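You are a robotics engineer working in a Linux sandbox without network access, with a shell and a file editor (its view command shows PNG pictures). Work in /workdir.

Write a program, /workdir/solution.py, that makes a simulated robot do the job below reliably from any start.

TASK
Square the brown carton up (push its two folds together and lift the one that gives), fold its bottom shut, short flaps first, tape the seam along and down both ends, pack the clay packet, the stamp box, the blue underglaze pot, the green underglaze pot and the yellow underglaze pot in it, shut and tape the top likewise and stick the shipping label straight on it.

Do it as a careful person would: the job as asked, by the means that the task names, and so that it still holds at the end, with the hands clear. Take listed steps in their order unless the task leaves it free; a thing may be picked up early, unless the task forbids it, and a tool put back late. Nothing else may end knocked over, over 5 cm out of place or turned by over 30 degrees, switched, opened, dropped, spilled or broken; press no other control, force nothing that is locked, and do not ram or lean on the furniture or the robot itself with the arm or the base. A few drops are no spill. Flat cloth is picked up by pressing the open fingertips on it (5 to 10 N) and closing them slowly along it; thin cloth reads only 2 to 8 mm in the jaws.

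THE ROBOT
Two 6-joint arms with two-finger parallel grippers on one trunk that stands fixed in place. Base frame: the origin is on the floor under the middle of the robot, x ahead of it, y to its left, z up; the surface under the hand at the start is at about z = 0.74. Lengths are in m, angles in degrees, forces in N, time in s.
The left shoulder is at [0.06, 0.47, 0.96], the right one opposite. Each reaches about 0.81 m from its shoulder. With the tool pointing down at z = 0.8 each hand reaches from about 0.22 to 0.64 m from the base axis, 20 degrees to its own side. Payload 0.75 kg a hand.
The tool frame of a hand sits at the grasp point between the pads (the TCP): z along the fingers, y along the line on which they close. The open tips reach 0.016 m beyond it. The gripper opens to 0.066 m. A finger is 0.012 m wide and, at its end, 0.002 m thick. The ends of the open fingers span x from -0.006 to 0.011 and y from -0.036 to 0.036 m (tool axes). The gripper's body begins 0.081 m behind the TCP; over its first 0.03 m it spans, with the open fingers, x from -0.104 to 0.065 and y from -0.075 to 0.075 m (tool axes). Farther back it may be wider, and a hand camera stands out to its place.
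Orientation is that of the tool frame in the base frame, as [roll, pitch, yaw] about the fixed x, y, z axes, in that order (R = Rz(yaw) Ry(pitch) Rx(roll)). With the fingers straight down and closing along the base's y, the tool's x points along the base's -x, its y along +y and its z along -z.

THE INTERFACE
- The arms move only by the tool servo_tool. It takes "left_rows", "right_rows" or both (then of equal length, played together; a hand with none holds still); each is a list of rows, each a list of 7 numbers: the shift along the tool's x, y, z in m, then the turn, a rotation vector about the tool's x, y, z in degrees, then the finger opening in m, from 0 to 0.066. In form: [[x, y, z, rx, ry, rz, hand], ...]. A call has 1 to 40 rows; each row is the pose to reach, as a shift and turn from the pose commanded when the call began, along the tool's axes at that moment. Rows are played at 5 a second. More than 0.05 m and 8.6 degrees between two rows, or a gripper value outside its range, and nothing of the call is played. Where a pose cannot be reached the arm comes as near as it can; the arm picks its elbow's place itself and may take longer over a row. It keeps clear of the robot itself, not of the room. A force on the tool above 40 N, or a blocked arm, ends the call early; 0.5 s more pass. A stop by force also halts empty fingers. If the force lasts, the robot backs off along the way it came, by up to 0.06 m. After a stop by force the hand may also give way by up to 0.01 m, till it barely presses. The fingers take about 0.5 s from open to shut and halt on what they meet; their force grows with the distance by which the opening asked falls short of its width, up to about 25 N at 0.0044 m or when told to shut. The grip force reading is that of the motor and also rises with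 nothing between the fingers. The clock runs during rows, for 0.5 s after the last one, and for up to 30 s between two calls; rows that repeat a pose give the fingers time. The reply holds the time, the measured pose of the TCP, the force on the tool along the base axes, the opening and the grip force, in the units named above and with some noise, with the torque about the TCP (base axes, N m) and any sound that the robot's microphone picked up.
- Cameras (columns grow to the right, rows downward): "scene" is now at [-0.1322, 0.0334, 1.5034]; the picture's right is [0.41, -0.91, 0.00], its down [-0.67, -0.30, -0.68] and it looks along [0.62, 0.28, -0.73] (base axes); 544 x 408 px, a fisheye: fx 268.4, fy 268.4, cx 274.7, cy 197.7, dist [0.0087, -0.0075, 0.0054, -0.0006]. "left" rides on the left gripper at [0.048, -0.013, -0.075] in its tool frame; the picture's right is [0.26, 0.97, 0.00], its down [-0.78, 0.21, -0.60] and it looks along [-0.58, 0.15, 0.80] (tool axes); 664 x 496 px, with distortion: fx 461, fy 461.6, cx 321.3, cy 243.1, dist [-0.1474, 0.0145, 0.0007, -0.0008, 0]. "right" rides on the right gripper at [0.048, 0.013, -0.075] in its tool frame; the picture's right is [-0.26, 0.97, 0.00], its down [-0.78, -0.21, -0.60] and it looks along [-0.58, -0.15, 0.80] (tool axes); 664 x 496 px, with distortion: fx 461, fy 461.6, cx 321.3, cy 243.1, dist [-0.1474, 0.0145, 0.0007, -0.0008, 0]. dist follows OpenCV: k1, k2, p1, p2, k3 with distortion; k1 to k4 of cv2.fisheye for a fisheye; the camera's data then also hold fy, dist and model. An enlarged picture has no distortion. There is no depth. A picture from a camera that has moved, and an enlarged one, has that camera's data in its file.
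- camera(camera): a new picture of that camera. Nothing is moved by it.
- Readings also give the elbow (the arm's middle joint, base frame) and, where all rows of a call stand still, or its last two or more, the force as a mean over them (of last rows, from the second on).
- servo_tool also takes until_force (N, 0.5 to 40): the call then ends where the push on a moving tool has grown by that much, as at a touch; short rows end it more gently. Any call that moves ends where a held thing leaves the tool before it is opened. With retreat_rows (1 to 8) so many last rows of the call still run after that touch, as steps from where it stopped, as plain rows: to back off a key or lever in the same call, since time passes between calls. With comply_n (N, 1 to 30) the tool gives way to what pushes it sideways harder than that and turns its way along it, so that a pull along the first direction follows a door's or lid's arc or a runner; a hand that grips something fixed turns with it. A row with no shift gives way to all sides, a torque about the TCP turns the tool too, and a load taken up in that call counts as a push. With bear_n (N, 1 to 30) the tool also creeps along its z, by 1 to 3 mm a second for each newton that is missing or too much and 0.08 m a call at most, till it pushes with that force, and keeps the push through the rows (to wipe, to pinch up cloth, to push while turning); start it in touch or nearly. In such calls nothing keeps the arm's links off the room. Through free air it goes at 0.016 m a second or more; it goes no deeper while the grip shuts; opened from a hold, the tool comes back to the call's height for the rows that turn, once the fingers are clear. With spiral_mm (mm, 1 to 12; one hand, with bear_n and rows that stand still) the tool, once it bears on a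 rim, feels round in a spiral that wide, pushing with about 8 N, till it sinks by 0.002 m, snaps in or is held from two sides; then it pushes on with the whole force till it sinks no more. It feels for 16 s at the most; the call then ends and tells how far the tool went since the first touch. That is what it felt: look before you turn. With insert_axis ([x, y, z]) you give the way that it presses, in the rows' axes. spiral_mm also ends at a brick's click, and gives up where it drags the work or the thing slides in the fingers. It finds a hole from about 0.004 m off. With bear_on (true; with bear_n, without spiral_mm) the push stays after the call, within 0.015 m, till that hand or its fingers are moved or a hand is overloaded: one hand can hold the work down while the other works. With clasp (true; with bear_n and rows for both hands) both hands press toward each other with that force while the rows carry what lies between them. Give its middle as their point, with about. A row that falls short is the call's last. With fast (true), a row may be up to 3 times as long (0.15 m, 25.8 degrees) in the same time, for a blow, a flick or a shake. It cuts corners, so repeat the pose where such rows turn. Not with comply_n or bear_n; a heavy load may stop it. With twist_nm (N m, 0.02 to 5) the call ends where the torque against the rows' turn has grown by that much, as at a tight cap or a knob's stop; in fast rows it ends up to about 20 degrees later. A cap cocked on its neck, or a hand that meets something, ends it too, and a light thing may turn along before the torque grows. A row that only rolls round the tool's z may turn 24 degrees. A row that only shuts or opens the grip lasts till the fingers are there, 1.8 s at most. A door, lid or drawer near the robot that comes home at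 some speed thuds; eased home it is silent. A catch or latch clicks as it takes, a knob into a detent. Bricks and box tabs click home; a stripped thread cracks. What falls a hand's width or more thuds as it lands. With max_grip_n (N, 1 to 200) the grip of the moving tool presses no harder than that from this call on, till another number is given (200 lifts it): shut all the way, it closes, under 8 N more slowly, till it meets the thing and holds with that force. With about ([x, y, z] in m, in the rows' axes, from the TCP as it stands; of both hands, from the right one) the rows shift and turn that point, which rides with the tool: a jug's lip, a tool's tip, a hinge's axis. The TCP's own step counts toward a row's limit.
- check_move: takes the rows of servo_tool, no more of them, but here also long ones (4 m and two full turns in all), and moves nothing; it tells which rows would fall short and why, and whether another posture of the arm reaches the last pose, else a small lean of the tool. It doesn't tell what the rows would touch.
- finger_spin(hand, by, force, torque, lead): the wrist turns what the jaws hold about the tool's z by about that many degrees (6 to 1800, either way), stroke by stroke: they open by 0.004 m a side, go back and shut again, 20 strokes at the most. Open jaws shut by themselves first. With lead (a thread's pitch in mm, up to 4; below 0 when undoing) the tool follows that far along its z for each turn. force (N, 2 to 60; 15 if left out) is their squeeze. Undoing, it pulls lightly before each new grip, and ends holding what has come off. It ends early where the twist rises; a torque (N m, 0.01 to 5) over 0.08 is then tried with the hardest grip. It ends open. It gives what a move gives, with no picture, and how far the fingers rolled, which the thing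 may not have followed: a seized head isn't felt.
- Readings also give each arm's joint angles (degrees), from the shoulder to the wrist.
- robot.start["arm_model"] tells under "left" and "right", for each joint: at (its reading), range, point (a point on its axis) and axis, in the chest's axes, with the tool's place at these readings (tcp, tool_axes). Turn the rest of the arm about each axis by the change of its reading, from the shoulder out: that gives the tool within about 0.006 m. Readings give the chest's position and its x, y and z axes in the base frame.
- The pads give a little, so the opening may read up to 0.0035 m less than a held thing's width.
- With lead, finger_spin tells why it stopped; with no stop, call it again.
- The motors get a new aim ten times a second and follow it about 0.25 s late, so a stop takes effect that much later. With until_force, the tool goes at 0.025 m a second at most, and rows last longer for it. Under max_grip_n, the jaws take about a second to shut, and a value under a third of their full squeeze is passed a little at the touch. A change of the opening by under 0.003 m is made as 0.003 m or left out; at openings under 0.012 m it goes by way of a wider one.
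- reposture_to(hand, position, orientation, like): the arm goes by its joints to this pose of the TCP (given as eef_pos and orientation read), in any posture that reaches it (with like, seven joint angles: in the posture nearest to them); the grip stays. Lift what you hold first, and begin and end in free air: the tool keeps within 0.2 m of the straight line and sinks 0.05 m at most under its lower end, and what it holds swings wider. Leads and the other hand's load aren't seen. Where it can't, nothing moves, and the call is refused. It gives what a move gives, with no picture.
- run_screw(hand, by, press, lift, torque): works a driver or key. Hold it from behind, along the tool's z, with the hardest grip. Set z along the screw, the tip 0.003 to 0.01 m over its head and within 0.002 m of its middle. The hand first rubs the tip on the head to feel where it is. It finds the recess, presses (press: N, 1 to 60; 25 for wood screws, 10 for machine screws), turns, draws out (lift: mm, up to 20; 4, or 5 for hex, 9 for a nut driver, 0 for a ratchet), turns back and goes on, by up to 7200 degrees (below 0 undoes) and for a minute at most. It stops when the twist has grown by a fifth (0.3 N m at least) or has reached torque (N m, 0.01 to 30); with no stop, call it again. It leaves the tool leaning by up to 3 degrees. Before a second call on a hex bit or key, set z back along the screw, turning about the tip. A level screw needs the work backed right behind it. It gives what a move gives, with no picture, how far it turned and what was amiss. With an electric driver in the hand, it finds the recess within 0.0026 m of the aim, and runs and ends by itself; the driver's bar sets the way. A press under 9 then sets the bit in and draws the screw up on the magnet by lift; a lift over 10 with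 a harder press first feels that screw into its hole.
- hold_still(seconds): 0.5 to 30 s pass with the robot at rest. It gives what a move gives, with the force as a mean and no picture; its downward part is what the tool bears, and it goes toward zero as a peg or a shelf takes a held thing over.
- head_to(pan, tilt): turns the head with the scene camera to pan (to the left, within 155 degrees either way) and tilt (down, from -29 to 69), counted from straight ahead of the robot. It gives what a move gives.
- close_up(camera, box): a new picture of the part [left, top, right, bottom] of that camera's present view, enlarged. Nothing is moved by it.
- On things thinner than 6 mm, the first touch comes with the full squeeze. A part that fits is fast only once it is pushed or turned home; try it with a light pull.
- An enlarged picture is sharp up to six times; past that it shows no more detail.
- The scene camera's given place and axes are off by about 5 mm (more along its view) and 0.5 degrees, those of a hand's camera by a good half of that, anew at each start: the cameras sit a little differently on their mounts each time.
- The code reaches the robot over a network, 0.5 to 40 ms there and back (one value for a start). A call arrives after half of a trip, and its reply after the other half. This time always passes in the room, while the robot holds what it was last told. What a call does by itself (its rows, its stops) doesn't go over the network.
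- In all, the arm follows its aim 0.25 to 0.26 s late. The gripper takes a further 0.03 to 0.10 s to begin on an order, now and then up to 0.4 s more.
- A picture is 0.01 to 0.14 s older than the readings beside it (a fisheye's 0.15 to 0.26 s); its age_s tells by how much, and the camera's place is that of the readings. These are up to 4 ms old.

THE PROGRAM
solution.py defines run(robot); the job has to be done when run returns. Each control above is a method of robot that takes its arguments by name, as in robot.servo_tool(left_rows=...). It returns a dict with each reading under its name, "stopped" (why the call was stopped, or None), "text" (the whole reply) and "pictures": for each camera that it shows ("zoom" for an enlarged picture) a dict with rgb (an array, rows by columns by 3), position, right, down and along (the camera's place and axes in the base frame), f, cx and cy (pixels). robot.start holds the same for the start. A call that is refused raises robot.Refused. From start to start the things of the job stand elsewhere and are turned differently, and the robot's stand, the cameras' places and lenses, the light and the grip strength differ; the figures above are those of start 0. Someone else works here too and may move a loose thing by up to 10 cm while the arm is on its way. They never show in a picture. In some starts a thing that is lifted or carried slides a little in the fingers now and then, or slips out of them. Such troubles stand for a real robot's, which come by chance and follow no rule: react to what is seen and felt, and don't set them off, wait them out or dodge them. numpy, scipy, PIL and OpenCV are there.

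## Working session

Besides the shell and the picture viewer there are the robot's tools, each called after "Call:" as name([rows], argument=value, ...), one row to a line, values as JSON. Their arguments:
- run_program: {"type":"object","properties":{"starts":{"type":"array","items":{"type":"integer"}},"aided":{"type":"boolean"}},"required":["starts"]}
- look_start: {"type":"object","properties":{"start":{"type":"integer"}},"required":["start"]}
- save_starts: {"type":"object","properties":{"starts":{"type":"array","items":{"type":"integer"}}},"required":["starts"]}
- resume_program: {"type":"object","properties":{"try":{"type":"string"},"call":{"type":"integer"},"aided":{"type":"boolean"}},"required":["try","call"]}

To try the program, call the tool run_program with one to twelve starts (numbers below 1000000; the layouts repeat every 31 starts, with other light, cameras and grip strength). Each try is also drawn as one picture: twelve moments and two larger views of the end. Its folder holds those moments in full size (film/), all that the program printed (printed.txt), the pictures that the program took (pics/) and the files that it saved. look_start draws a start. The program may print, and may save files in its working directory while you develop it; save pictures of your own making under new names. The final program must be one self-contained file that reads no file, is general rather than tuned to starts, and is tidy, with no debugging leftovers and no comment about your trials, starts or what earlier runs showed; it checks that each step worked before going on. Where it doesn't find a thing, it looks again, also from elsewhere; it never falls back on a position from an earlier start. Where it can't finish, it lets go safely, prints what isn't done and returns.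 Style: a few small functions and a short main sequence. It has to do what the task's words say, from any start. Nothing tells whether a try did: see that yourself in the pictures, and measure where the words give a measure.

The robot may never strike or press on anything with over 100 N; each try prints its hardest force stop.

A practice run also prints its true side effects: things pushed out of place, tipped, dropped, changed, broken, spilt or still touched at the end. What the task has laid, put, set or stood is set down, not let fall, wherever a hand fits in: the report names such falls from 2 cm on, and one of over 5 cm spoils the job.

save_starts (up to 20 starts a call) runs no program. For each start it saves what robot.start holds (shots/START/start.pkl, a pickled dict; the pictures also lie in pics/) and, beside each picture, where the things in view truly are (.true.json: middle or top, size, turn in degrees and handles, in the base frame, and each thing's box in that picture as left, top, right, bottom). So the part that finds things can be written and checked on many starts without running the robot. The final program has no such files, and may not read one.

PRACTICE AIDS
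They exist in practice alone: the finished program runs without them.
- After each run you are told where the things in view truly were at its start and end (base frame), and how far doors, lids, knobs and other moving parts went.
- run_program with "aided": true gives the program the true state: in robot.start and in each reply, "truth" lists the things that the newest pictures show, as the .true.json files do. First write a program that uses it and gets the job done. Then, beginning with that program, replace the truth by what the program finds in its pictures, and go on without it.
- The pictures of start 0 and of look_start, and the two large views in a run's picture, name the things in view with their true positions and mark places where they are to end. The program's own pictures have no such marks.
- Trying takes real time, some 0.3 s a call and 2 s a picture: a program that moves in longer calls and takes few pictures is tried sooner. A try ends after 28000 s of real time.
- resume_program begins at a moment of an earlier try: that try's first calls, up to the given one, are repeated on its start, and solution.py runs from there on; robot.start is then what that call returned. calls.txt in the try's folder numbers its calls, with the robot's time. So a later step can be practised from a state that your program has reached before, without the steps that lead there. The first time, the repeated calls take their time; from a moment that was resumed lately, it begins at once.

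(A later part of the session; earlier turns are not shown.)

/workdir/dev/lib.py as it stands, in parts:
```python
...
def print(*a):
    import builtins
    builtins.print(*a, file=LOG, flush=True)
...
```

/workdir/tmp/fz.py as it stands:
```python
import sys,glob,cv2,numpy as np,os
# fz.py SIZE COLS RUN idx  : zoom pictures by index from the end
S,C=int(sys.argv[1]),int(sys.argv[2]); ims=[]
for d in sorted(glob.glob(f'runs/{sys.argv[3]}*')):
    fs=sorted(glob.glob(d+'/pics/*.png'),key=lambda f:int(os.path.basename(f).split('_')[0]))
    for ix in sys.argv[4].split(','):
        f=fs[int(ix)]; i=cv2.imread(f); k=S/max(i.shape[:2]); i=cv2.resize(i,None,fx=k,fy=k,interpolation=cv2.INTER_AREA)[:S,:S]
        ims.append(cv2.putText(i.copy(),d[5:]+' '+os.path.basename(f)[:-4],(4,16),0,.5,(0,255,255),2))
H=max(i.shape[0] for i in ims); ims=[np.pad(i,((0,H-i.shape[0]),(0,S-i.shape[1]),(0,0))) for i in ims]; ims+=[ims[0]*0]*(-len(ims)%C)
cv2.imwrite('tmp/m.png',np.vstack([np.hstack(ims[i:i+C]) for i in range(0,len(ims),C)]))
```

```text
truly, at the start (base frame, m): brown carton middle [0.425, -0.153, 0.742], turned -90.0 degrees; clay packet middle [0.395, 0.248, 0.759], turned 107.0 degrees; brown carton inside top [0.375, -0.153, 0.818], turned -90.0 degrees; stamp box middle [0.462, 0.027, 0.756], turned 105.0 degrees; blue underglaze pot middle [0.387, 0.128, 0.763], turned -87.0 degrees; green underglaze pot middle [0.322, 0.17, 0.763], turned 30.0 degrees; yellow underglaze pot middle [0.499, 0.186, 0.763], turned -138.0 degrees; shipping label middle [0.585, 0.092, 0.815], turned -90.0 degrees; brown carton left bottom flap middle [0.335, -0.118, 0.748], turned to 0.0 degrees (shut 90.0, open 0.0); brown carton front bottom flap middle [0.331, -0.153, 0.742],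 turned to 0.0 degrees (shut 90.0, open 0.0); brown carton left wall middle [0.425, -0.118, 0.748], turned to 2.0 degrees (shut 90.0, open 0.0); brown carton back bottom flap middle [0.331, -0.303, 0.751], turned to 0.0 degrees (shut 90.0, open 0.0); brown carton left top flap middle [0.515, -0.118, 0.748], turned to 0.0 degrees (shut 90.0, open 0.0); brown carton back wall middle [0.425, -0.303, 0.751], turned to 178.0 degrees (shut 90.0, open 0.0); brown carton front top flap middle [0.519, -0.153, 0.742], turned to 0.0 degrees (shut 90.0, open 0.0); brown carton back top flap middle [0.519, -0.303, 0.751], turned to 0.0 degrees (shut 90.0, open 0.0)
truly, at the end (base frame, m): brown carton middle [0.429, -0.045, 0.797], turned -42.0 degrees; yellow underglaze pot middle [0.37, -0.093, 0.766], turned -85.0 degrees; shipping label middle [0.406, -0.082, 0.855], turned -132.0 degrees; middle mould piece middle [0.435, 0.564, 0.779], turned -98.0 degrees; middle mould piece middle [0.5, 0.479, 0.779], turned -85.0 degrees; red wedge middle [0.425, 0.686, 0.797], turned -90.0 degrees; red tape gun middle [0.481, -0.54, 0.769], turned 10.0 degrees; pressure block middle [0.545, 0.565, 0.775], turned -86.0 degrees; brown carton back top flap middle [0.357, -0.135, 0.853], turned to 90.2 degrees (shut 90.0, open 0.0); brown carton right top flap middle [0.434, -0.155, 0.849], turned to 90.5 degrees (shut 90.0, open 0.0); brown carton back wall middle [0.331, -0.164, 0.797], turned to 92.5 degrees (shut 90.0, open 0.0); slip funnel middle [0.425, 0.737, 0.769], turned -90.0 degrees; brown carton right wall middle [0.463, -0.179, 0.797], turned to 87.5 degrees (shut 90.0, open 0.0)
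truly, parts that move: brown carton left bottom flap turns from 90 (shut) to 0 (open) degrees: 0 at the start, -2.6 to 154.3 on the way, 89.7 at the end; brown carton front bottom flap turns from 90 (shut) to 0 (open) degrees: 0 at the start, -27.6 to 90.5 on the way, 90 at the end; brown carton left wall turns from 90 (shut) to 0 (open) degrees: 2 at the start, 2 to 135 on the way, 87.5 at the end; brown carton back bottom flap turns from 90 (shut) to 0 (open) degrees: 0 at the start, -32.9 to 90.5 on the way, 90 at the end; brown carton left top flap turns from 90 (shut) to 0 (open) degrees: 0 at the start, -84.6 to 155.5 on the way, 93.4 at the end; brown carton back wall turns from 90 (shut) to 0 (open) degrees: 178 at the start, 45 to 178 on the way, 92.5 at the end; brown carton front top flap turns from 90 (shut) to 0 (open) degrees: 0 at the start, -125.2 to 90.4 on the way, 90.4 at the end; brown carton back top flap turns from 90 (shut) to 0 (open) degrees: 0 at the start, -31 to 90.4 on the way, 90.2 at the end

start 226: the program ran to its end; ended at 1197 s after 574 calls; force stops 0; side effects: none; picture: runs/183_start226/film.png
truly, at the start (base frame, m): brown carton middle [0.363, -0.195, 0.742], turned -86.0 degrees; clay packet middle [0.446, 0.2, 0.759], turned 29.0 degrees; brown carton inside top [0.314, -0.198, 0.818], turned -86.0 degrees; stamp box middle [0.42, -0.003, 0.756], turned 84.0 degrees; blue underglaze pot middle [0.304, 0.158, 0.763], turned 99.0 degrees; green underglaze pot middle [0.534, -0.096, 0.763], turned 158.0 degrees; yellow underglaze pot middle [0.318, 0.009, 0.763], turned -107.0 degrees; shipping label middle [0.624, 0.099, 0.815], turned -82.0 degrees; brown carton left wall middle [0.361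, -0.16, 0.748], turned to 2.0 degrees (shut 90.0, open 0.0); brown carton left bottom flap middle [0.271, -0.166, 0.748], turned to 0.0 degrees (shut 90.0, open 0.0); brown carton left top flap middle [0.451, -0.154, 0.748], turned to 0.0 degrees (shut 90.0, open 0.0); brown carton front bottom flap middle [0.27, -0.201, 0.742], turned to 0.0 degrees (shut 90.0, open 0.0); brown carton front top flap middle [0.457, -0.188, 0.742], turned to 0.0 degrees (shut 90.0, open 0.0); brown carton back wall middle [0.373, -0.344, 0.751], turned to 178.0 degrees (shut 90.0, open 0.0); brown carton back bottom flap middle [0.28, -0.35, 0.751], turned to 0.0 degrees (shut 90.0, open 0.0); brown carton back top flap middle [0.467, -0.338, 0.751], turned to 0.0 degrees (shut 90.0, open 0.0)
truly, at the end (base frame, m): brown carton middle [0.428, -0.032, 0.797], turned -39.0 degrees; yellow underglaze pot middle [0.373, -0.08, 0.766], turned -52.0 degrees; shipping label middle [0.405, -0.074, 0.855], turned -128.0 degrees; middle mould piece middle [0.435, 0.563, 0.779], turned -98.0 degrees; middle mould piece middle [0.5, 0.478, 0.779], turned -85.0 degrees; red wedge middle [0.425, 0.686, 0.797], turned -90.0 degrees; red tape gun middle [0.476, -0.522, 0.769], turned 12.0 degrees; pressure block middle [0.545, 0.565, 0.775], turned -86.0 degrees; brown carton back top flap middle [0.36, -0.126, 0.853], turned to 90.3 degrees (shut 90.0, open 0.0); slip funnel middle [0.425, 0.737, 0.769], turned -90.0 degrees; brown carton back wall middle [0.336, -0.155, 0.797], turned to 92.5 degrees (shut 90.0, open 0.0); brown carton right top flap middle [0.438, -0.142, 0.849], turned to 90.6 degrees (shut 90.0, open 0.0)
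truly, parts that move: brown carton left wall turns from 90 (shut) to 0 (open) degrees: 2 at the start, 2 to 135 on the way, 87.5 at the end; brown carton left bottom flap turns from 90 (shut) to 0 (open) degrees: 0 at the start, -1.5 to 155.3 on the way, 89.7 at the end; brown carton left top flap turns from 90 (shut) to 0 (open) degrees: 0 at the start, -84.8 to 156.4 on the way, 94.1 at the end; brown carton front bottom flap turns from 90 (shut) to 0 (open) degrees: 0 at the start, -34.7 to 90.6 on the way, 90 at the end; brown carton front top flap turns from 90 (shut) to 0 (open) degrees: 0 at the start, -127.2 to 90.4 on the way, 90.4 at the end; brown carton back wall turns from 90 (shut) to 0 (open) degrees: 178 at the start, 45 to 178 on the way, 92.5 at the end; brown carton back bottom flap turns from 90 (shut) to 0 (open) degrees: 0 at the start, -31.5 to 90.5 on the way, 90 at the end; brown carton back top flap turns from 90 (shut) to 0 (open) degrees: 0 at the start, -30.2 to 90.5 on the way, 90.3 at the end

start 227: the program ran to its end; ended at 1079 s after 536 calls; force stops 0; side effects: none; picture: runs/183_start227/film.png
truly, at the start (base frame, m): brown carton middle [0.422, -0.139, 0.742], turned -128.0 degrees; clay packet middle [0.365, 0.276, 0.759], turned 114.0 degrees; brown carton inside top [0.383, -0.109, 0.818], turned -128.0 degrees; stamp box middle [0.312, 0.163, 0.756], turned 78.0 degrees; blue underglaze pot middle [0.515, 0.279, 0.763], turned 109.0 degrees; green underglaze pot middle [0.315, 0.089, 0.763], turned 162.0 degrees; yellow underglaze pot middle [0.276, 0.25, 0.763], turned 6.0 degrees; shipping label middle [0.546, 0.134, 0.815], turned -116.0 degrees; brown carton left bottom flap middle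 [0.373, -0.056, 0.748], turned to 0.0 degrees (shut 90.0, open 0.0); brown carton front bottom flap middle [0.348, -0.081, 0.742], turned to 0.0 degrees (shut 90.0, open 0.0); brown carton back bottom flap middle [0.256, -0.2, 0.751], turned to 0.0 degrees (shut 90.0, open 0.0); label feeder middle [0.569, 0.122, 0.777], turned -116.0 degrees; brown carton left wall middle [0.444, -0.111, 0.748], turned to 2.0 degrees (shut 90.0, open 0.0); brown carton back wall middle [0.33, -0.257, 0.751], turned to 178.0 degrees (shut 90.0, open 0.0); brown carton left top flap middle [0.515, -0.167, 0.748], turned to 0.0 degrees (shut 90.0, open 0.0); brown carton front top flap middle [0.496, -0.197, 0.742], turned to 0.0 degrees (shut 90.0, open 0.0)
truly, at the end (base frame, m): brown carton middle [0.433, -0.038, 0.797], turned -42.0 degrees; yellow underglaze pot middle [0.371, -0.09, 0.766], turned 61.0 degrees; shipping label middle [0.403, -0.076, 0.855], turned -133.0 degrees; middle mould piece middle [0.45, 0.528, 0.779], turned -85.0 degrees; middle mould piece middle [0.385, 0.613, 0.779], turned -98.0 degrees; red tape gun middle [0.461, -0.511, 0.769], turned -21.0 degrees; pressure block middle [0.495, 0.615, 0.775], turned -86.0 degrees; red wedge middle [0.375, 0.736, 0.797], turned -90.0 degrees; brown carton back top flap middle [0.36, -0.128, 0.853], turned to 90.2 degrees (shut 90.0, open 0.0); brown carton right top flap middle [0.438, -0.147, 0.848], turned to 91.1 degrees (shut 90.0, open 0.0); brown carton back wall middle [0.335, -0.156, 0.797], turned to 92.0 degrees (shut 90.0, open 0.0); brown carton right wall middle [0.467, -0.172, 0.797], turned to 88.0 degrees (shut 90.0, open 0.0); slip funnel middle [0.375, 0.787, 0.769], turned -90.0 degrees
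truly, parts that move: brown carton left bottom flap turns from 90 (shut) to 0 (open) degrees: 0 at the start, -1.3 to 154.6 on the way, 89.7 at the end; brown carton front bottom flap turns from 90 (shut) to 0 (open) degrees: 0 at the start, -33.1 to 90.7 on the way, 90 at the end; brown carton back bottom flap turns from 90 (shut) to 0 (open) degrees: 0 at the start, -32.6 to 90.6 on the way, 90 at the end; brown carton left wall turns from 90 (shut) to 0 (open) degrees: 2 at the start, 2 to 135 on the way, 88 at the end; brown carton back wall turns from 90 (shut) to 0 (open) degrees: 178 at the start, 45 to 178 on the way, 92 at the end; brown carton left top flap turns from 90 (shut) to 0 (open) degrees: 0 at the start, -85.1 to 155.8 on the way, 93.7 at the end; brown carton front top flap turns from 90 (shut) to 0 (open) degrees: 0 at the start, -118.2 to 90.5 on the way, 90.4 at the end; brown carton back top flap turns from 90 (shut) to 0 (open) degrees: 0 at the start, -31.6 to 90.6 on the way, 90.2 at the end

start 229: the program ran to its end; ended at 1179 s after 570 calls; force stops 0; side effects: none; picture: runs/183_start229/film.png
truly, at the start (base frame, m): brown carton middle [0.484, -0.243, 0.742], turned -64.0 degrees; clay packet middle [0.481, 0.167, 0.759], turned 13.0 degrees; brown carton inside top [0.439, -0.264, 0.818], turned -64.0 degrees; stamp box middle [0.433, 0.038, 0.756], turned 73.0 degrees; blue underglaze pot middle [0.4, 0.151, 0.763], turned 177.0 degrees; green underglaze pot middle [0.613, 0.151, 0.763], turned 28.0 degrees; yellow underglaze pot middle [0.489, -0.061, 0.763], turned -2.0 degrees; shipping label middle [0.582, 0.003, 0.815], turned -91.0 degrees; red wedge middle [0.525, 0.636, 0.797],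 turned -90.0 degrees; slip funnel middle [0.525, 0.687, 0.769], turned -90.0 degrees; slip funnel middle [0.525, 0.733, 0.769], turned -90.0 degrees; slip funnel middle [0.525, 0.779, 0.769], turned -90.0 degrees; funnel stand middle [0.525, 0.733, 0.751], turned -90.0 degrees; slip funnel middle [0.525, 0.825, 0.769], turned -90.0 degrees; middle mould piece middle [0.535, 0.514, 0.779], turned -98.0 degrees; brown carton left bottom flap middle [0.388, -0.25, 0.748], turned to 0.0 degrees (shut 90.0, open 0.0)
truly, at the end (base frame, m): brown carton middle [0.47, -0.037, 0.797], turned -37.0 degrees; yellow underglaze pot middle [0.412, -0.094, 0.766], turned 73.0 degrees; shipping label middle [0.446, -0.075, 0.855], turned -128.0 degrees; middle mould piece middle [0.535, 0.514, 0.779], turned -98.0 degrees; red wedge middle [0.525, 0.636, 0.797], turned -90.0 degrees; brown carton back top flap middle [0.405, -0.132, 0.853], turned to 90.2 degrees (shut 90.0, open 0.0); brown carton back wall middle [0.382, -0.163, 0.797], turned to 92.5 degrees (shut 90.0, open 0.0); middle mould piece middle [0.6, 0.429, 0.779], turned -85.0 degrees; brown carton right top flap middle [0.483, -0.146, 0.849], turned to 90.1 degrees (shut 90.0, open 0.0); slip funnel middle [0.525, 0.687, 0.769], turned -90.0 degrees
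truly, parts that move: brown carton left bottom flap turns from 90 (shut) to 0 (open) degrees: 0 at the start, -5.9 to 150.2 on the way, 89.7 at the end; brown carton front bottom flap turns from 90 (shut) to 0 (open) degrees: 0 at the start, -32.8 to 90.5 on the way, 90 at the end; brown carton back bottom flap turns from 90 (shut) to 0 (open) degrees: 0 at the start, -30.3 to 90.5 on the way, 90 at the end; brown carton back wall turns from 90 (shut) to 0 (open) degrees: 178 at the start, 45 to 178 on the way, 92.5 at the end; brown carton left top flap turns from 90 (shut) to 0 (open) degrees: 0 at the start, -84.6 to 150.5 on the way, 90.7 at the end; brown carton left wall turns from 90 (shut) to 0 (open) degrees: 2 at the start, 2 to 135 on the way, 87.5 at the end; brown carton front top flap turns from 90 (shut) to 0 (open) degrees: 0 at the start, -118 to 90.3 on the way, 90.3 at the end; brown carton back top flap turns from 90 (shut) to 0 (open) degrees: 0 at the start, -31.2 to 90.4 on the way, 90.2 at the end

start 230: the program ran to its end; ended at 1107 s after 531 calls; force stops 0; side effects: none; picture: runs/183_start230/film.png
truly, at the start (base frame, m): brown carton middle [0.446, -0.072, 0.742], turned -81.0 degrees; clay packet middle [0.475, 0.202, 0.759], turned 130.0 degrees; brown carton inside top [0.397, -0.08, 0.818], turned -81.0 degrees; stamp box middle [0.544, 0.1, 0.756], turned 63.0 degrees; blue underglaze pot middle [0.587, 0.247, 0.763], turned -171.0 degrees; green underglaze pot middle [0.365, 0.217, 0.763], turned -87.0 degrees; yellow underglaze pot middle [0.359, 0.121, 0.763], turned 65.0 degrees; shipping label middle [0.68, 0.185, 0.815], turned -105.0 degrees; brown carton left bottom flap middle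 [0.352, -0.052, 0.748], turned to 0.0 degrees (shut 90.0, open 0.0); brown carton front bottom flap middle [0.354, -0.088, 0.742], turned to 0.0 degrees (shut 90.0, open 0.0); brown carton left wall middle [0.44, -0.038, 0.748], turned to 2.0 degrees (shut 90.0, open 0.0); brown carton back bottom flap middle [0.378, -0.236, 0.751], turned to 0.0 degrees (shut 90.0, open 0.0); brown carton back wall middle [0.471, -0.22, 0.751], turned to 178.0 degrees (shut 90.0, open 0.0); brown carton left top flap middle [0.529, -0.023, 0.748], turned to 0.0 degrees (shut 90.0, open 0.0); brown carton front top flap middle [0.539, -0.057, 0.742], turned to 0.0 degrees (shut 90.0, open 0.0); brown carton back top flap middle [0.563, -0.205, 0.751], turned to 0.0 degrees (shut 90.0, open 0.0)
truly, at the end (base frame, m): brown carton middle [0.436, -0.038, 0.797], turned -41.0 degrees; yellow underglaze pot middle [0.37, -0.09, 0.768], turned 114.0 degrees; shipping label middle [0.407, -0.078, 0.855], turned -133.0 degrees; middle mould piece middle [0.485, 0.663, 0.779], turned -98.0 degrees; middle mould piece middle [0.55, 0.578, 0.779], turned -85.0 degrees; brown carton back top flap middle [0.364, -0.129, 0.853], turned to 90.2 degrees (shut 90.0, open 0.0); brown carton right top flap middle [0.441, -0.148, 0.849], turned to 90.7 degrees (shut 90.0, open 0.0); brown carton back wall middle [0.339, -0.158, 0.797], turned to 92.5 degrees (shut 90.0, open 0.0); red tape gun middle [0.56, -0.478, 0.769], turned 24.0 degrees; brown carton right wall middle [0.471, -0.172, 0.797], turned to 87.5 degrees (shut 90.0, open 0.0)
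truly, parts that move: brown carton left bottom flap turns from 90 (shut) to 0 (open) degrees: 0 at the start, -0.9 to 155.4 on the way, 89.7 at the end; brown carton front bottom flap turns from 90 (shut) to 0 (open) degrees: 0 at the start, -28.7 to 90.5 on the way, 90 at the end; brown carton left wall turns from 90 (shut) to 0 (open) degrees: 2 at the start, 2 to 135 on the way, 87.5 at the end; brown carton back bottom flap turns from 90 (shut) to 0 (open) degrees: 0 at the start, -31.2 to 90.5 on the way, 90 at the end; brown carton back wall turns from 90 (shut) to 0 (open) degrees: 178 at the start, 45 to 178 on the way, 92.5 at the end; brown carton left top flap turns from 90 (shut) to 0 (open) degrees: 0 at the start, -85.4 to 155.8 on the way, 93.7 at the end; brown carton front top flap turns from 90 (shut) to 0 (open) degrees: 0 at the start, -123.2 to 90.4 on the way, 90.4 at the end; brown carton back top flap turns from 90 (shut) to 0 (open) degrees: 0 at the start, -29.7 to 90.4 on the way, 90.2 at the end

start 231: the program ran to its end; ended at 1132 s after 543 calls; force stops 0; side effects: none; picture: runs/183_start231/film.png
truly, at the start (base frame, m): brown carton middle [0.422, -0.146, 0.742], turned -71.0 degrees; clay packet middle [0.309, 0.308, 0.759], turned -48.0 degrees; brown carton inside top [0.375, -0.162, 0.818], turned -71.0 degrees; stamp box middle [0.478, 0.132, 0.756], turned 122.0 degrees; blue underglaze pot middle [0.403, 0.022, 0.763], turned 43.0 degrees; green underglaze pot middle [0.322, 0.137, 0.763], turned 136.0 degrees; yellow underglaze pot middle [0.463, 0.237, 0.763], turned 141.0 degrees; shipping label middle [0.603, 0.167, 0.815], turned -124.0 degrees; brown carton left bottom flap middle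 [0.326, -0.142, 0.748], turned to 0.0 degrees (shut 90.0, open 0.0); brown carton left wall middle [0.411, -0.113, 0.748], turned to 2.0 degrees (shut 90.0, open 0.0); brown carton front bottom flap middle [0.333, -0.176, 0.742], turned to 0.0 degrees (shut 90.0, open 0.0); brown carton left top flap middle [0.496, -0.084, 0.748], turned to 0.0 degrees (shut 90.0, open 0.0); brown carton front top flap middle [0.511, -0.116, 0.742], turned to 0.0 degrees (shut 90.0, open 0.0); brown carton back bottom flap middle [0.381, -0.318, 0.751], turned to 0.0 degrees (shut 90.0, open 0.0); brown carton back wall middle [0.47, -0.288, 0.751], turned to 178.0 degrees (shut 90.0, open 0.0); brown carton back top flap middle [0.559, -0.258, 0.751], turned to 0.0 degrees (shut 90.0, open 0.0)
truly, at the end (base frame, m): brown carton middle [0.435, -0.04, 0.797], turned -40.0 degrees; yellow underglaze pot middle [0.373, -0.092, 0.766], turned -169.0 degrees; shipping label middle [0.403, -0.082, 0.855], turned -131.0 degrees; middle mould piece middle [0.435, 0.613, 0.779], turned -98.0 degrees; middle mould piece middle [0.5, 0.528, 0.779], turned -85.0 degrees; red tape gun middle [0.464, -0.494, 0.769], turned 7.0 degrees; red wedge middle [0.425, 0.736, 0.797], turned -90.0 degrees; brown carton back top flap middle [0.363, -0.13, 0.853], turned to 90.4 degrees (shut 90.0, open 0.0); pressure block middle [0.545, 0.615, 0.775], turned -86.0 degrees; brown carton back wall middle [0.338, -0.159, 0.797], turned to 90.8 degrees (shut 90.0, open 0.0); brown carton right top flap middle [0.443, -0.147, 0.847], turned to 93.8 degrees (shut 90.0, open 0.0); brown carton right wall middle [0.473, -0.171, 0.797], turned to 89.2 degrees (shut 90.0, open 0.0)
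truly, parts that move: brown carton left bottom flap turns from 90 (shut) to 0 (open) degrees: 0 at the start, -1.4 to 153.4 on the way, 89.7 at the end; brown carton left wall turns from 90 (shut) to 0 (open) degrees: 2 at the start, 2 to 135 on the way, 89.2 at the end; brown carton front bottom flap turns from 90 (shut) to 0 (open) degrees: 0 at the start, -30.7 to 90.9 on the way, 90 at the end; brown carton left top flap turns from 90 (shut) to 0 (open) degrees: 0 at the start, -85 to 155.4 on the way, 95.6 at the end; brown carton front top flap turns from 90 (shut) to 0 (open) degrees: 0 at the start, -125 to 90.7 on the way, 90.6 at the end; brown carton back bottom flap turns from 90 (shut) to 0 (open) degrees: 0 at the start, -33.9 to 90.7 on the way, 90 at the end; brown carton back wall turns from 90 (shut) to 0 (open) degrees: 178 at the start, 45 to 178 on the way, 90.8 at the end; brown carton back top flap turns from 90 (shut) to 0 (open) degrees: 0 at the start, -31.9 to 90.9 on the way, 90.4 at the end

start 232: the program ran to its end; ended at 1100 s after 534 calls; force stops 0; side effects: none; picture: runs/183_start232/film.png
truly, at the start (base frame, m): clay packet middle [0.409, 0.068, 0.759], turned 1.0 degrees; brown carton inside top [0.41, -0.102, 0.818], turned -106.0 degrees; stamp box middle [0.435, 0.263, 0.756], turned -150.0 degrees; blue underglaze pot middle [0.307, 0.042, 0.763], turned 135.0 degrees; green underglaze pot middle [0.452, 0.167, 0.763], turned 3.0 degrees; yellow underglaze pot middle [0.499, 0.1, 0.763], turned 84.0 degrees; shipping label middle [0.62, 0.133, 0.815], turned -123.0 degrees; label feeder middle [0.641, 0.118, 0.777], turned -123.0 degrees; brown carton back bottom flap middle [0.327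, -0.235, 0.751], turned to 0.0 degrees (shut 90.0, open 0.0); brown carton front bottom flap middle [0.367, -0.09, 0.742], turned to 0.0 degrees (shut 90.0, open 0.0); brown carton left bottom flap middle [0.381, -0.058, 0.748], turned to 0.0 degrees (shut 90.0, open 0.0); middle mould piece middle [0.55, 0.478, 0.779], turned -85.0 degrees; brown carton back wall middle [0.417, -0.26, 0.751], turned to 178.0 degrees (shut 90.0, open 0.0); brown carton left wall middle [0.467, -0.082, 0.748], turned to 2.0 degrees (shut 90.0, open 0.0); middle mould piece middle [0.485, 0.563, 0.779], turned -98.0 degrees; brown carton left top flap middle [0.554, -0.107, 0.748], turned to 0.0 degrees (shut 90.0, open 0.0)
truly, at the end (base frame, m): brown carton middle [0.44, -0.05, 0.797], turned -39.0 degrees; yellow underglaze pot middle [0.382, -0.1, 0.766], turned 138.0 degrees; shipping label middle [0.413, -0.087, 0.855], turned -130.0 degrees; middle mould piece middle [0.485, 0.563, 0.779], turned -98.0 degrees; red tape gun middle [0.503, -0.464, 0.769], turned 15.0 degrees; middle mould piece middle [0.55, 0.478, 0.779], turned -85.0 degrees; red wedge middle [0.475, 0.686, 0.797], turned -90.0 degrees; brown carton back top flap middle [0.371, -0.142, 0.853], turned to 90.3 degrees (shut 90.0, open 0.0); brown carton back wall middle [0.347, -0.172, 0.797], turned to 91.5 degrees (shut 90.0, open 0.0); brown carton right top flap middle [0.45, -0.158, 0.848], turned to 91.8 degrees (shut 90.0, open 0.0); pressure block middle [0.595, 0.565, 0.775], turned -86.0 degrees; brown carton right wall middle [0.481, -0.181, 0.797], turned to 88.5 degrees (shut 90.0, open 0.0); slip funnel middle [0.475, 0.737, 0.769], turned -90.0 degrees
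truly, parts that move: brown carton back bottom flap turns from 90 (shut) to 0 (open) degrees: 0 at the start, -31.7 to 90.6 on the way, 90.1 at the end; brown carton front bottom flap turns from 90 (shut) to 0 (open) degrees: 0 at the start, -30.9 to 90.9 on the way, 90 at the end; brown carton left bottom flap turns from 90 (shut) to 0 (open) degrees: 0 at the start, -1.6 to 154.5 on the way, 89.7 at the end; brown carton back wall turns from 90 (shut) to 0 (open) degrees: 178 at the start, 45 to 178 on the way, 91.5 at the end; brown carton left wall turns from 90 (shut) to 0 (open) degrees: 2 at the start, 2 to 135 on the way, 88.5 at the end; brown carton left top flap turns from 90 (shut) to 0 (open) degrees: 0 at the start, -84.5 to 155.9 on the way, 94.3 at the end; brown carton back top flap turns from 90 (shut) to 0 (open) degrees: 0 at the start, -30.9 to 90.8 on the way, 90.3 at the end; brown carton right bottom flap turns from 90 (shut) to 0 (open) degrees: -0 at the start, -0 to 159.6 on the way, 89.7 at the end

start 233: the program ran to its end; ended at 1110 s after 542 calls; force stops 0; side effects: none; picture: runs/183_start233/film.png
truly, at the start (base frame, m): brown carton middle [0.425, -0.203, 0.742], turned -90.0 degrees; clay packet middle [0.43, 0.107, 0.759], turned -86.0 degrees; brown carton inside top [0.375, -0.203, 0.818], turned -90.0 degrees; stamp box middle [0.405, 0.03, 0.756], turned -80.0 degrees; blue underglaze pot middle [0.304, 0.032, 0.763], turned -177.0 degrees; green underglaze pot middle [0.509, 0.168, 0.763], turned -177.0 degrees; yellow underglaze pot middle [0.377, 0.204, 0.763], turned -97.0 degrees; shipping label middle [0.585, 0.042, 0.815], turned -90.0 degrees; brown carton left bottom flap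 middle [0.335, -0.168, 0.748], turned to 0.0 degrees (shut 90.0, open 0.0); brown carton front bottom flap middle [0.331, -0.203, 0.742], turned to 0.0 degrees (shut 90.0, open 0.0); brown carton left wall middle [0.425, -0.168, 0.748], turned to 2.0 degrees (shut 90.0, open 0.0); label feeder middle [0.611, 0.042, 0.777], turned -90.0 degrees; brown carton back bottom flap middle [0.331, -0.353, 0.751], turned to 0.0 degrees (shut 90.0, open 0.0); brown carton left top flap middle [0.515, -0.168, 0.748], turned to 0.0 degrees (shut 90.0, open 0.0); brown carton back wall middle [0.425, -0.353, 0.751], turned to 178.0 degrees (shut 90.0, open 0.0); brown carton front top flap middle [0.519, -0.203, 0.742], turned to 0.0 degrees (shut 90.0, open 0.0)
truly, at the end (base frame, m): brown carton middle [0.431, -0.035, 0.797], turned -42.0 degrees; yellow underglaze pot middle [0.369, -0.085, 0.766], turned -49.0 degrees; shipping label middle [0.397, -0.075, 0.855], turned -132.0 degrees; middle mould piece middle [0.435, 0.514, 0.779], turned -98.0 degrees; red wedge middle [0.425, 0.636, 0.797], turned -90.0 degrees; middle mould piece middle [0.5, 0.429, 0.779], turned -85.0 degrees; red tape gun middle [0.481, -0.589, 0.769], turned 10.0 degrees; pressure block middle [0.545, 0.515, 0.775], turned -86.0 degrees; slip funnel middle [0.425, 0.687, 0.769], turned -90.0 degrees; brown carton back top flap middle [0.359, -0.125, 0.853], turned to 90.3 degrees (shut 90.0, open 0.0); slip funnel middle [0.425, 0.733, 0.769], turned -90.0 degrees; brown carton right top flap middle [0.436, -0.144, 0.849], turned to 90.7 degrees (shut 90.0, open 0.0); brown carton back wall middle [0.334, -0.154, 0.797], turned to 92.5 degrees (shut 90.0, open 0.0); funnel stand middle [0.425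, 0.733, 0.751], turned -90.0 degrees
truly, parts that move: brown carton left bottom flap turns from 90 (shut) to 0 (open) degrees: 0 at the start, -2 to 155.3 on the way, 89.7 at the end; brown carton front bottom flap turns from 90 (shut) to 0 (open) degrees: 0 at the start, -30.2 to 90.5 on the way, 90 at the end; brown carton left wall turns from 90 (shut) to 0 (open) degrees: 2 at the start, 2 to 135 on the way, 87.5 at the end; brown carton back bottom flap turns from 90 (shut) to 0 (open) degrees: 0 at the start, -30.5 to 90.5 on the way, 90 at the end; brown carton left top flap turns from 90 (shut) to 0 (open) degrees: 0 at the start, -84.7 to 156.3 on the way, 94.2 at the end; brown carton back wall turns from 90 (shut) to 0 (open) degrees: 178 at the start, 45 to 178 on the way, 92.5 at the end; brown carton front top flap turns from 90 (shut) to 0 (open) degrees: 0 at the start, -123.3 to 90.4 on the way, 90.4 at the end; brown carton right bottom flap turns from 90 (shut) to 0 (open) degrees: -0 at the start, -0 to 159.5 on the way, 89.7 at the end

start 234: the program ran to its end; ended at 1133 s after 533 calls; force stops 0; side effects: none; picture: runs/183_start234/film.png
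truly, at the start (base frame, m): clay packet middle [0.441, 0.175, 0.759], turned -16.0 degrees; brown carton inside top [0.386, -0.269, 0.818], turned -6.0 degrees; stamp box middle [0.529, -0.044, 0.756], turned 66.0 degrees; blue underglaze pot middle [0.357, 0.108, 0.763], turned -150.0 degrees; green underglaze pot middle [0.403, 0.012, 0.763], turned 137.0 degrees; yellow underglaze pot middle [0.298, -0.005, 0.763], turned 21.0 degrees; shipping label middle [0.595, 0.135, 0.815], turned -84.0 degrees; brown carton left bottom flap middle [0.347, -0.305, 0.748], turned to 0.0 degrees (shut 90.0, open 0.0); brown carton left wall middle [0.356, -0.216, 0.748], turned to 2.0 degrees (shut 90.0, open 0.0); brown carton front bottom flap middle [0.381, -0.313, 0.742], turned to 0.0 degrees (shut 90.0, open 0.0); brown carton left top flap middle [0.366, -0.127, 0.748], turned to 0.0 degrees (shut 90.0, open 0.0); brown carton back bottom flap middle [0.53, -0.329, 0.751], turned to 0.0 degrees (shut 90.0, open 0.0); brown carton back wall middle [0.54, -0.236, 0.751], turned to 178.0 degrees (shut 90.0, open 0.0); brown carton front top flap middle [0.401, -0.126, 0.742], turned to 0.0 degrees (shut 90.0, open 0.0); brown carton back top flap middle [0.55, -0.142, 0.751], turned to 0.0 degrees (shut 90.0, open 0.0); label feeder middle [0.621, 0.138, 0.777], turned -84.0 degrees
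truly, at the end (base frame, m): brown carton middle [0.433, -0.047, 0.797], turned -39.0 degrees; yellow underglaze pot middle [0.374, -0.095, 0.768], turned 77.0 degrees; shipping label middle [0.407, -0.088, 0.855], turned -130.0 degrees; middle mould piece middle [0.435, 0.564, 0.779], turned -98.0 degrees; middle mould piece middle [0.5, 0.479, 0.779], turned -85.0 degrees; red tape gun middle [0.446, -0.554, 0.769], turned 15.0 degrees; red wedge middle [0.425, 0.686, 0.797], turned -90.0 degrees; pressure block middle [0.545, 0.565, 0.775], turned -86.0 degrees; brown carton back top flap middle [0.363, -0.139, 0.853], turned to 90.3 degrees (shut 90.0, open 0.0); brown carton back wall middle [0.339, -0.169, 0.797], turned to 91.9 degrees (shut 90.0, open 0.0); brown carton right top flap middle [0.442, -0.155, 0.848], turned to 91.5 degrees (shut 90.0, open 0.0); slip funnel middle [0.425, 0.737, 0.769], turned -90.0 degrees; brown carton right wall middle [0.472, -0.179, 0.797], turned to 88.1 degrees (shut 90.0, open 0.0)
truly, parts that move: brown carton left bottom flap turns from 90 (shut) to 0 (open) degrees: 0 at the start, -1.8 to 155.4 on the way, 89.7 at the end; brown carton left wall turns from 90 (shut) to 0 (open) degrees: 2 at the start, 2 to 135 on the way, 88.1 at the end; brown carton front bottom flap turns from 90 (shut) to 0 (open) degrees: 0 at the start, -29.7 to 90.8 on the way, 90 at the end; brown carton left top flap turns from 90 (shut) to 0 (open) degrees: 0 at the start, -84.9 to 156.4 on the way, 94.4 at the end; brown carton back bottom flap turns from 90 (shut) to 0 (open) degrees: 0 at the start, -34.2 to 90.6 on the way, 90 at the end; brown carton back wall turns from 90 (shut) to 0 (open) degrees: 178 at the start, 45 to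 178 on the way, 91.9 at the end; brown carton front top flap turns from 90 (shut) to 0 (open) degrees: 0 at the start, -124.5 to 90.5 on the way, 90.5 at the end; brown carton back top flap turns from 90 (shut) to 0 (open) degrees: 0 at the start, -30.9 to 90.8 on the way, 90.3 at the end
```

```bash
cd /workdir; wc -c runs/183_start*/printed.txt | tail -1; python3 tmp/fz.py 400 4 183_ -1 && cp tmp/m.png tmp/m_a.png; python3 tmp/fv.py 183 200 bfpg && cp tmp/m.png tmp/m_b.png; python3 tmp/fv.py 183 266 s && cp tmp/m.png tmp/m_c.png
python3 - <<'E'
import glob
for d in sorted(glob.glob('runs/17[78]_start*')+glob.glob('runs/183_start*')):
    L=[l.split() for l in open(d+'/calls.txt') if l.strip() and l.split()[0].isdigit()]
    t=[float(l[1]) for l in L]; n=[l[3] for l in L]
    out=[]
    for i in range(1,len(L)):
        if n[i]=='camera' and i>38:
            j=i+1; ds=[]
            while j<len(L) and n[j]=='servo_tool': ds.append(round(t[j]-t[j-1],1)); j+=1
            out.append((i+1,ds[:9],len(ds),n[j] if j<len(L) else ''))
    odd=[o for o in out if o[2] not in (2,4,11)]
    print(d[5:],len(L),'looks',len(out),*odd)
E
for d in runs/183_*; do echo -n "${d: -3}: "; ls $d/pics | grep png | grep -E '_left|_right' | sort -n | sed 's/.png//' | awk -F_ '$1>52' | tr '\n' ' '; echo; done
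```

```text
0 total
177_start199 530 looks 13 (40, [4.2, 18.6, 0.9], 3, 'camera')
177_start200 555 looks 15 (41, [0.8, 2.3, 1.7, 2.0, 1.2, 1.5, 0.9, 2.0], 8, 'close_up') (77, [1.2, 0.8, 0.9], 3, 'camera')
177_start201 542 looks 13
177_start202 534 looks 12
177_start203 534 looks 12
177_start204 561 looks 14 (400, [1.7, 2.6, 1.5], 3, 'camera')
177_start205 533 looks 12
177_start206 562 looks 14
177_start207 562 looks 14 (44, [0.8, 2.2, 1.7, 1.6, 1.1, 1.4, 0.9, 3.6], 8, 'close_up')
177_start208 531 looks 12
177_start209 556 looks 14 (56, [1.2, 0.8, 0.9], 3, 'camera')
177_start210 534 looks 12
178_start211 535 looks 13 (41, [4.0, 17.3, 0.9], 3, 'camera')
178_start212 534 looks 12
178_start213 534 looks 13 (40, [4.2, 18.9, 0.9], 3, 'camera')
178_start214 549 looks 13
178_start215 536 looks 14 (66, [1.2, 1.0, 1.1], 3, 'camera') (70, [1.2, 0.9, 1.0], 3, 'camera')
178_start216 546 looks 14 (40, [4.4, 19.2, 0.9], 3, 'camera') (330, [0.8, 2.2, 1.8, 1.3, 2.4, 0.9, 1.1], 7, 'close_up')
178_start217 545 looks 14 (41, [4.0, 17.7, 0.9], 3, 'camera') (93, [0.8, 2.2, 1.1, 1.6, 1.3, 3.7], 6, 'close_up')
178_start218 549 looks 14 (40, [4.2, 16.7, 1.2], 3, 'camera')
178_start219 573 looks 16 (93, [0.8, 2.3, 1.7, 2.6, 1.1, 1.5, 1.0, 3.9], 8, 'close_up') (342, [0.8, 2.1, 1.8, 2.1, 1.1, 1.1, 0.9, 1.4], 8, 'close_up') (355, [0.8, 2.2, 1.8, 2.8, 1.2, 0.7, 0.9, 1.5], 8, 'close_up')
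178_start220 542 looks 13
178_start221 605 looks 12
178_start228 550 looks 12 (79, [0.9, 2.2, 1.8, 1.5, 2.5, 1.6, 1.4, 1.1, 1.5], 16, 'close_up')
183_start222 535 looks 12
183_start223 542 looks 13
183_start224 537 looks 12
183_start225 532 looks 12
183_start226 574 looks 15 (93, [1.0, 2.3, 2.3, 1.8, 1.6, 1.6, 3.8], 7, 'close_up')
183_start227 536 looks 14 (54, [1.2, 0.9, 1.1], 3, 'camera') (58, [1.2, 1.0, 1.1], 3, 'camera')
183_start229 570 looks 15 (94, [0.9, 1.9, 1.1, 1.5, 1.6, 3.7], 6, 'close_up')
183_start230 531 looks 13 (41, [4.1, 14.4, 0.9], 3, 'camera')
183_start231 543 looks 13 (41, [0.8, 2.2, 1.8, 1.6, 1.1, 1.4, 0.9, 2.0], 8, 'close_up')
183_start232 534 looks 12
183_start233 542 looks 13
183_start234 533 looks 12
222: 053_left 068_left 082_left 097_left 111_left 296_right 357_left 373_left 390_left 407_left 424_left 554_right 
223: 055_left 070_left 085_left 099_left 113_left 298_right 358_left 375_left 392_left 400_left 417_left 433_left 564_right 
224: 053_left 068_left 083_left 097_left 111_left 304_right 364_left 381_left 398_left 414_left 431_left 559_right 
225: 053_left 068_left 083_left 097_left 111_left 296_right 356_left 372_left 389_left 406_left 423_left 553_right 
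226: 057_left 072_left 087_left 101_left 115_right 128_right 145_left 332_right 392_left 408_left 425_left 442_left 458_left 597_right 
227: 067_left 071_left 076_left 090_left 105_left 119_left 301_right 361_left 378_left 395_left 411_left 428_left 556_right 
229: 057_left 072_left 087_left 101_left 115_right 127_right 144_left 337_right 396_left 413_left 430_left 446_left 463_left 593_right 
230: 057_left 072_left 086_left 101_left 115_left 296_right 356_left 373_left 390_left 406_left 423_left 551_right 
231: 066_left 081_left 095_left 109_left 123_left 307_right 367_left 384_left 401_left 417_left 434_left 564_right 
232: 055_left 070_left 085_left 099_left 113_left 298_right 358_left 375_left 391_left 408_left 425_left 555_right 
233: 057_left 072_left 087_left 101_left 115_left 299_right 359_left 375_left 392_left 409_left 417_left 434_left 564_right 
234: 054_left 069_left 084_left 099_left 113_left 297_right 357_left 374_left 391_left 407_left 424_left 554_right 
```

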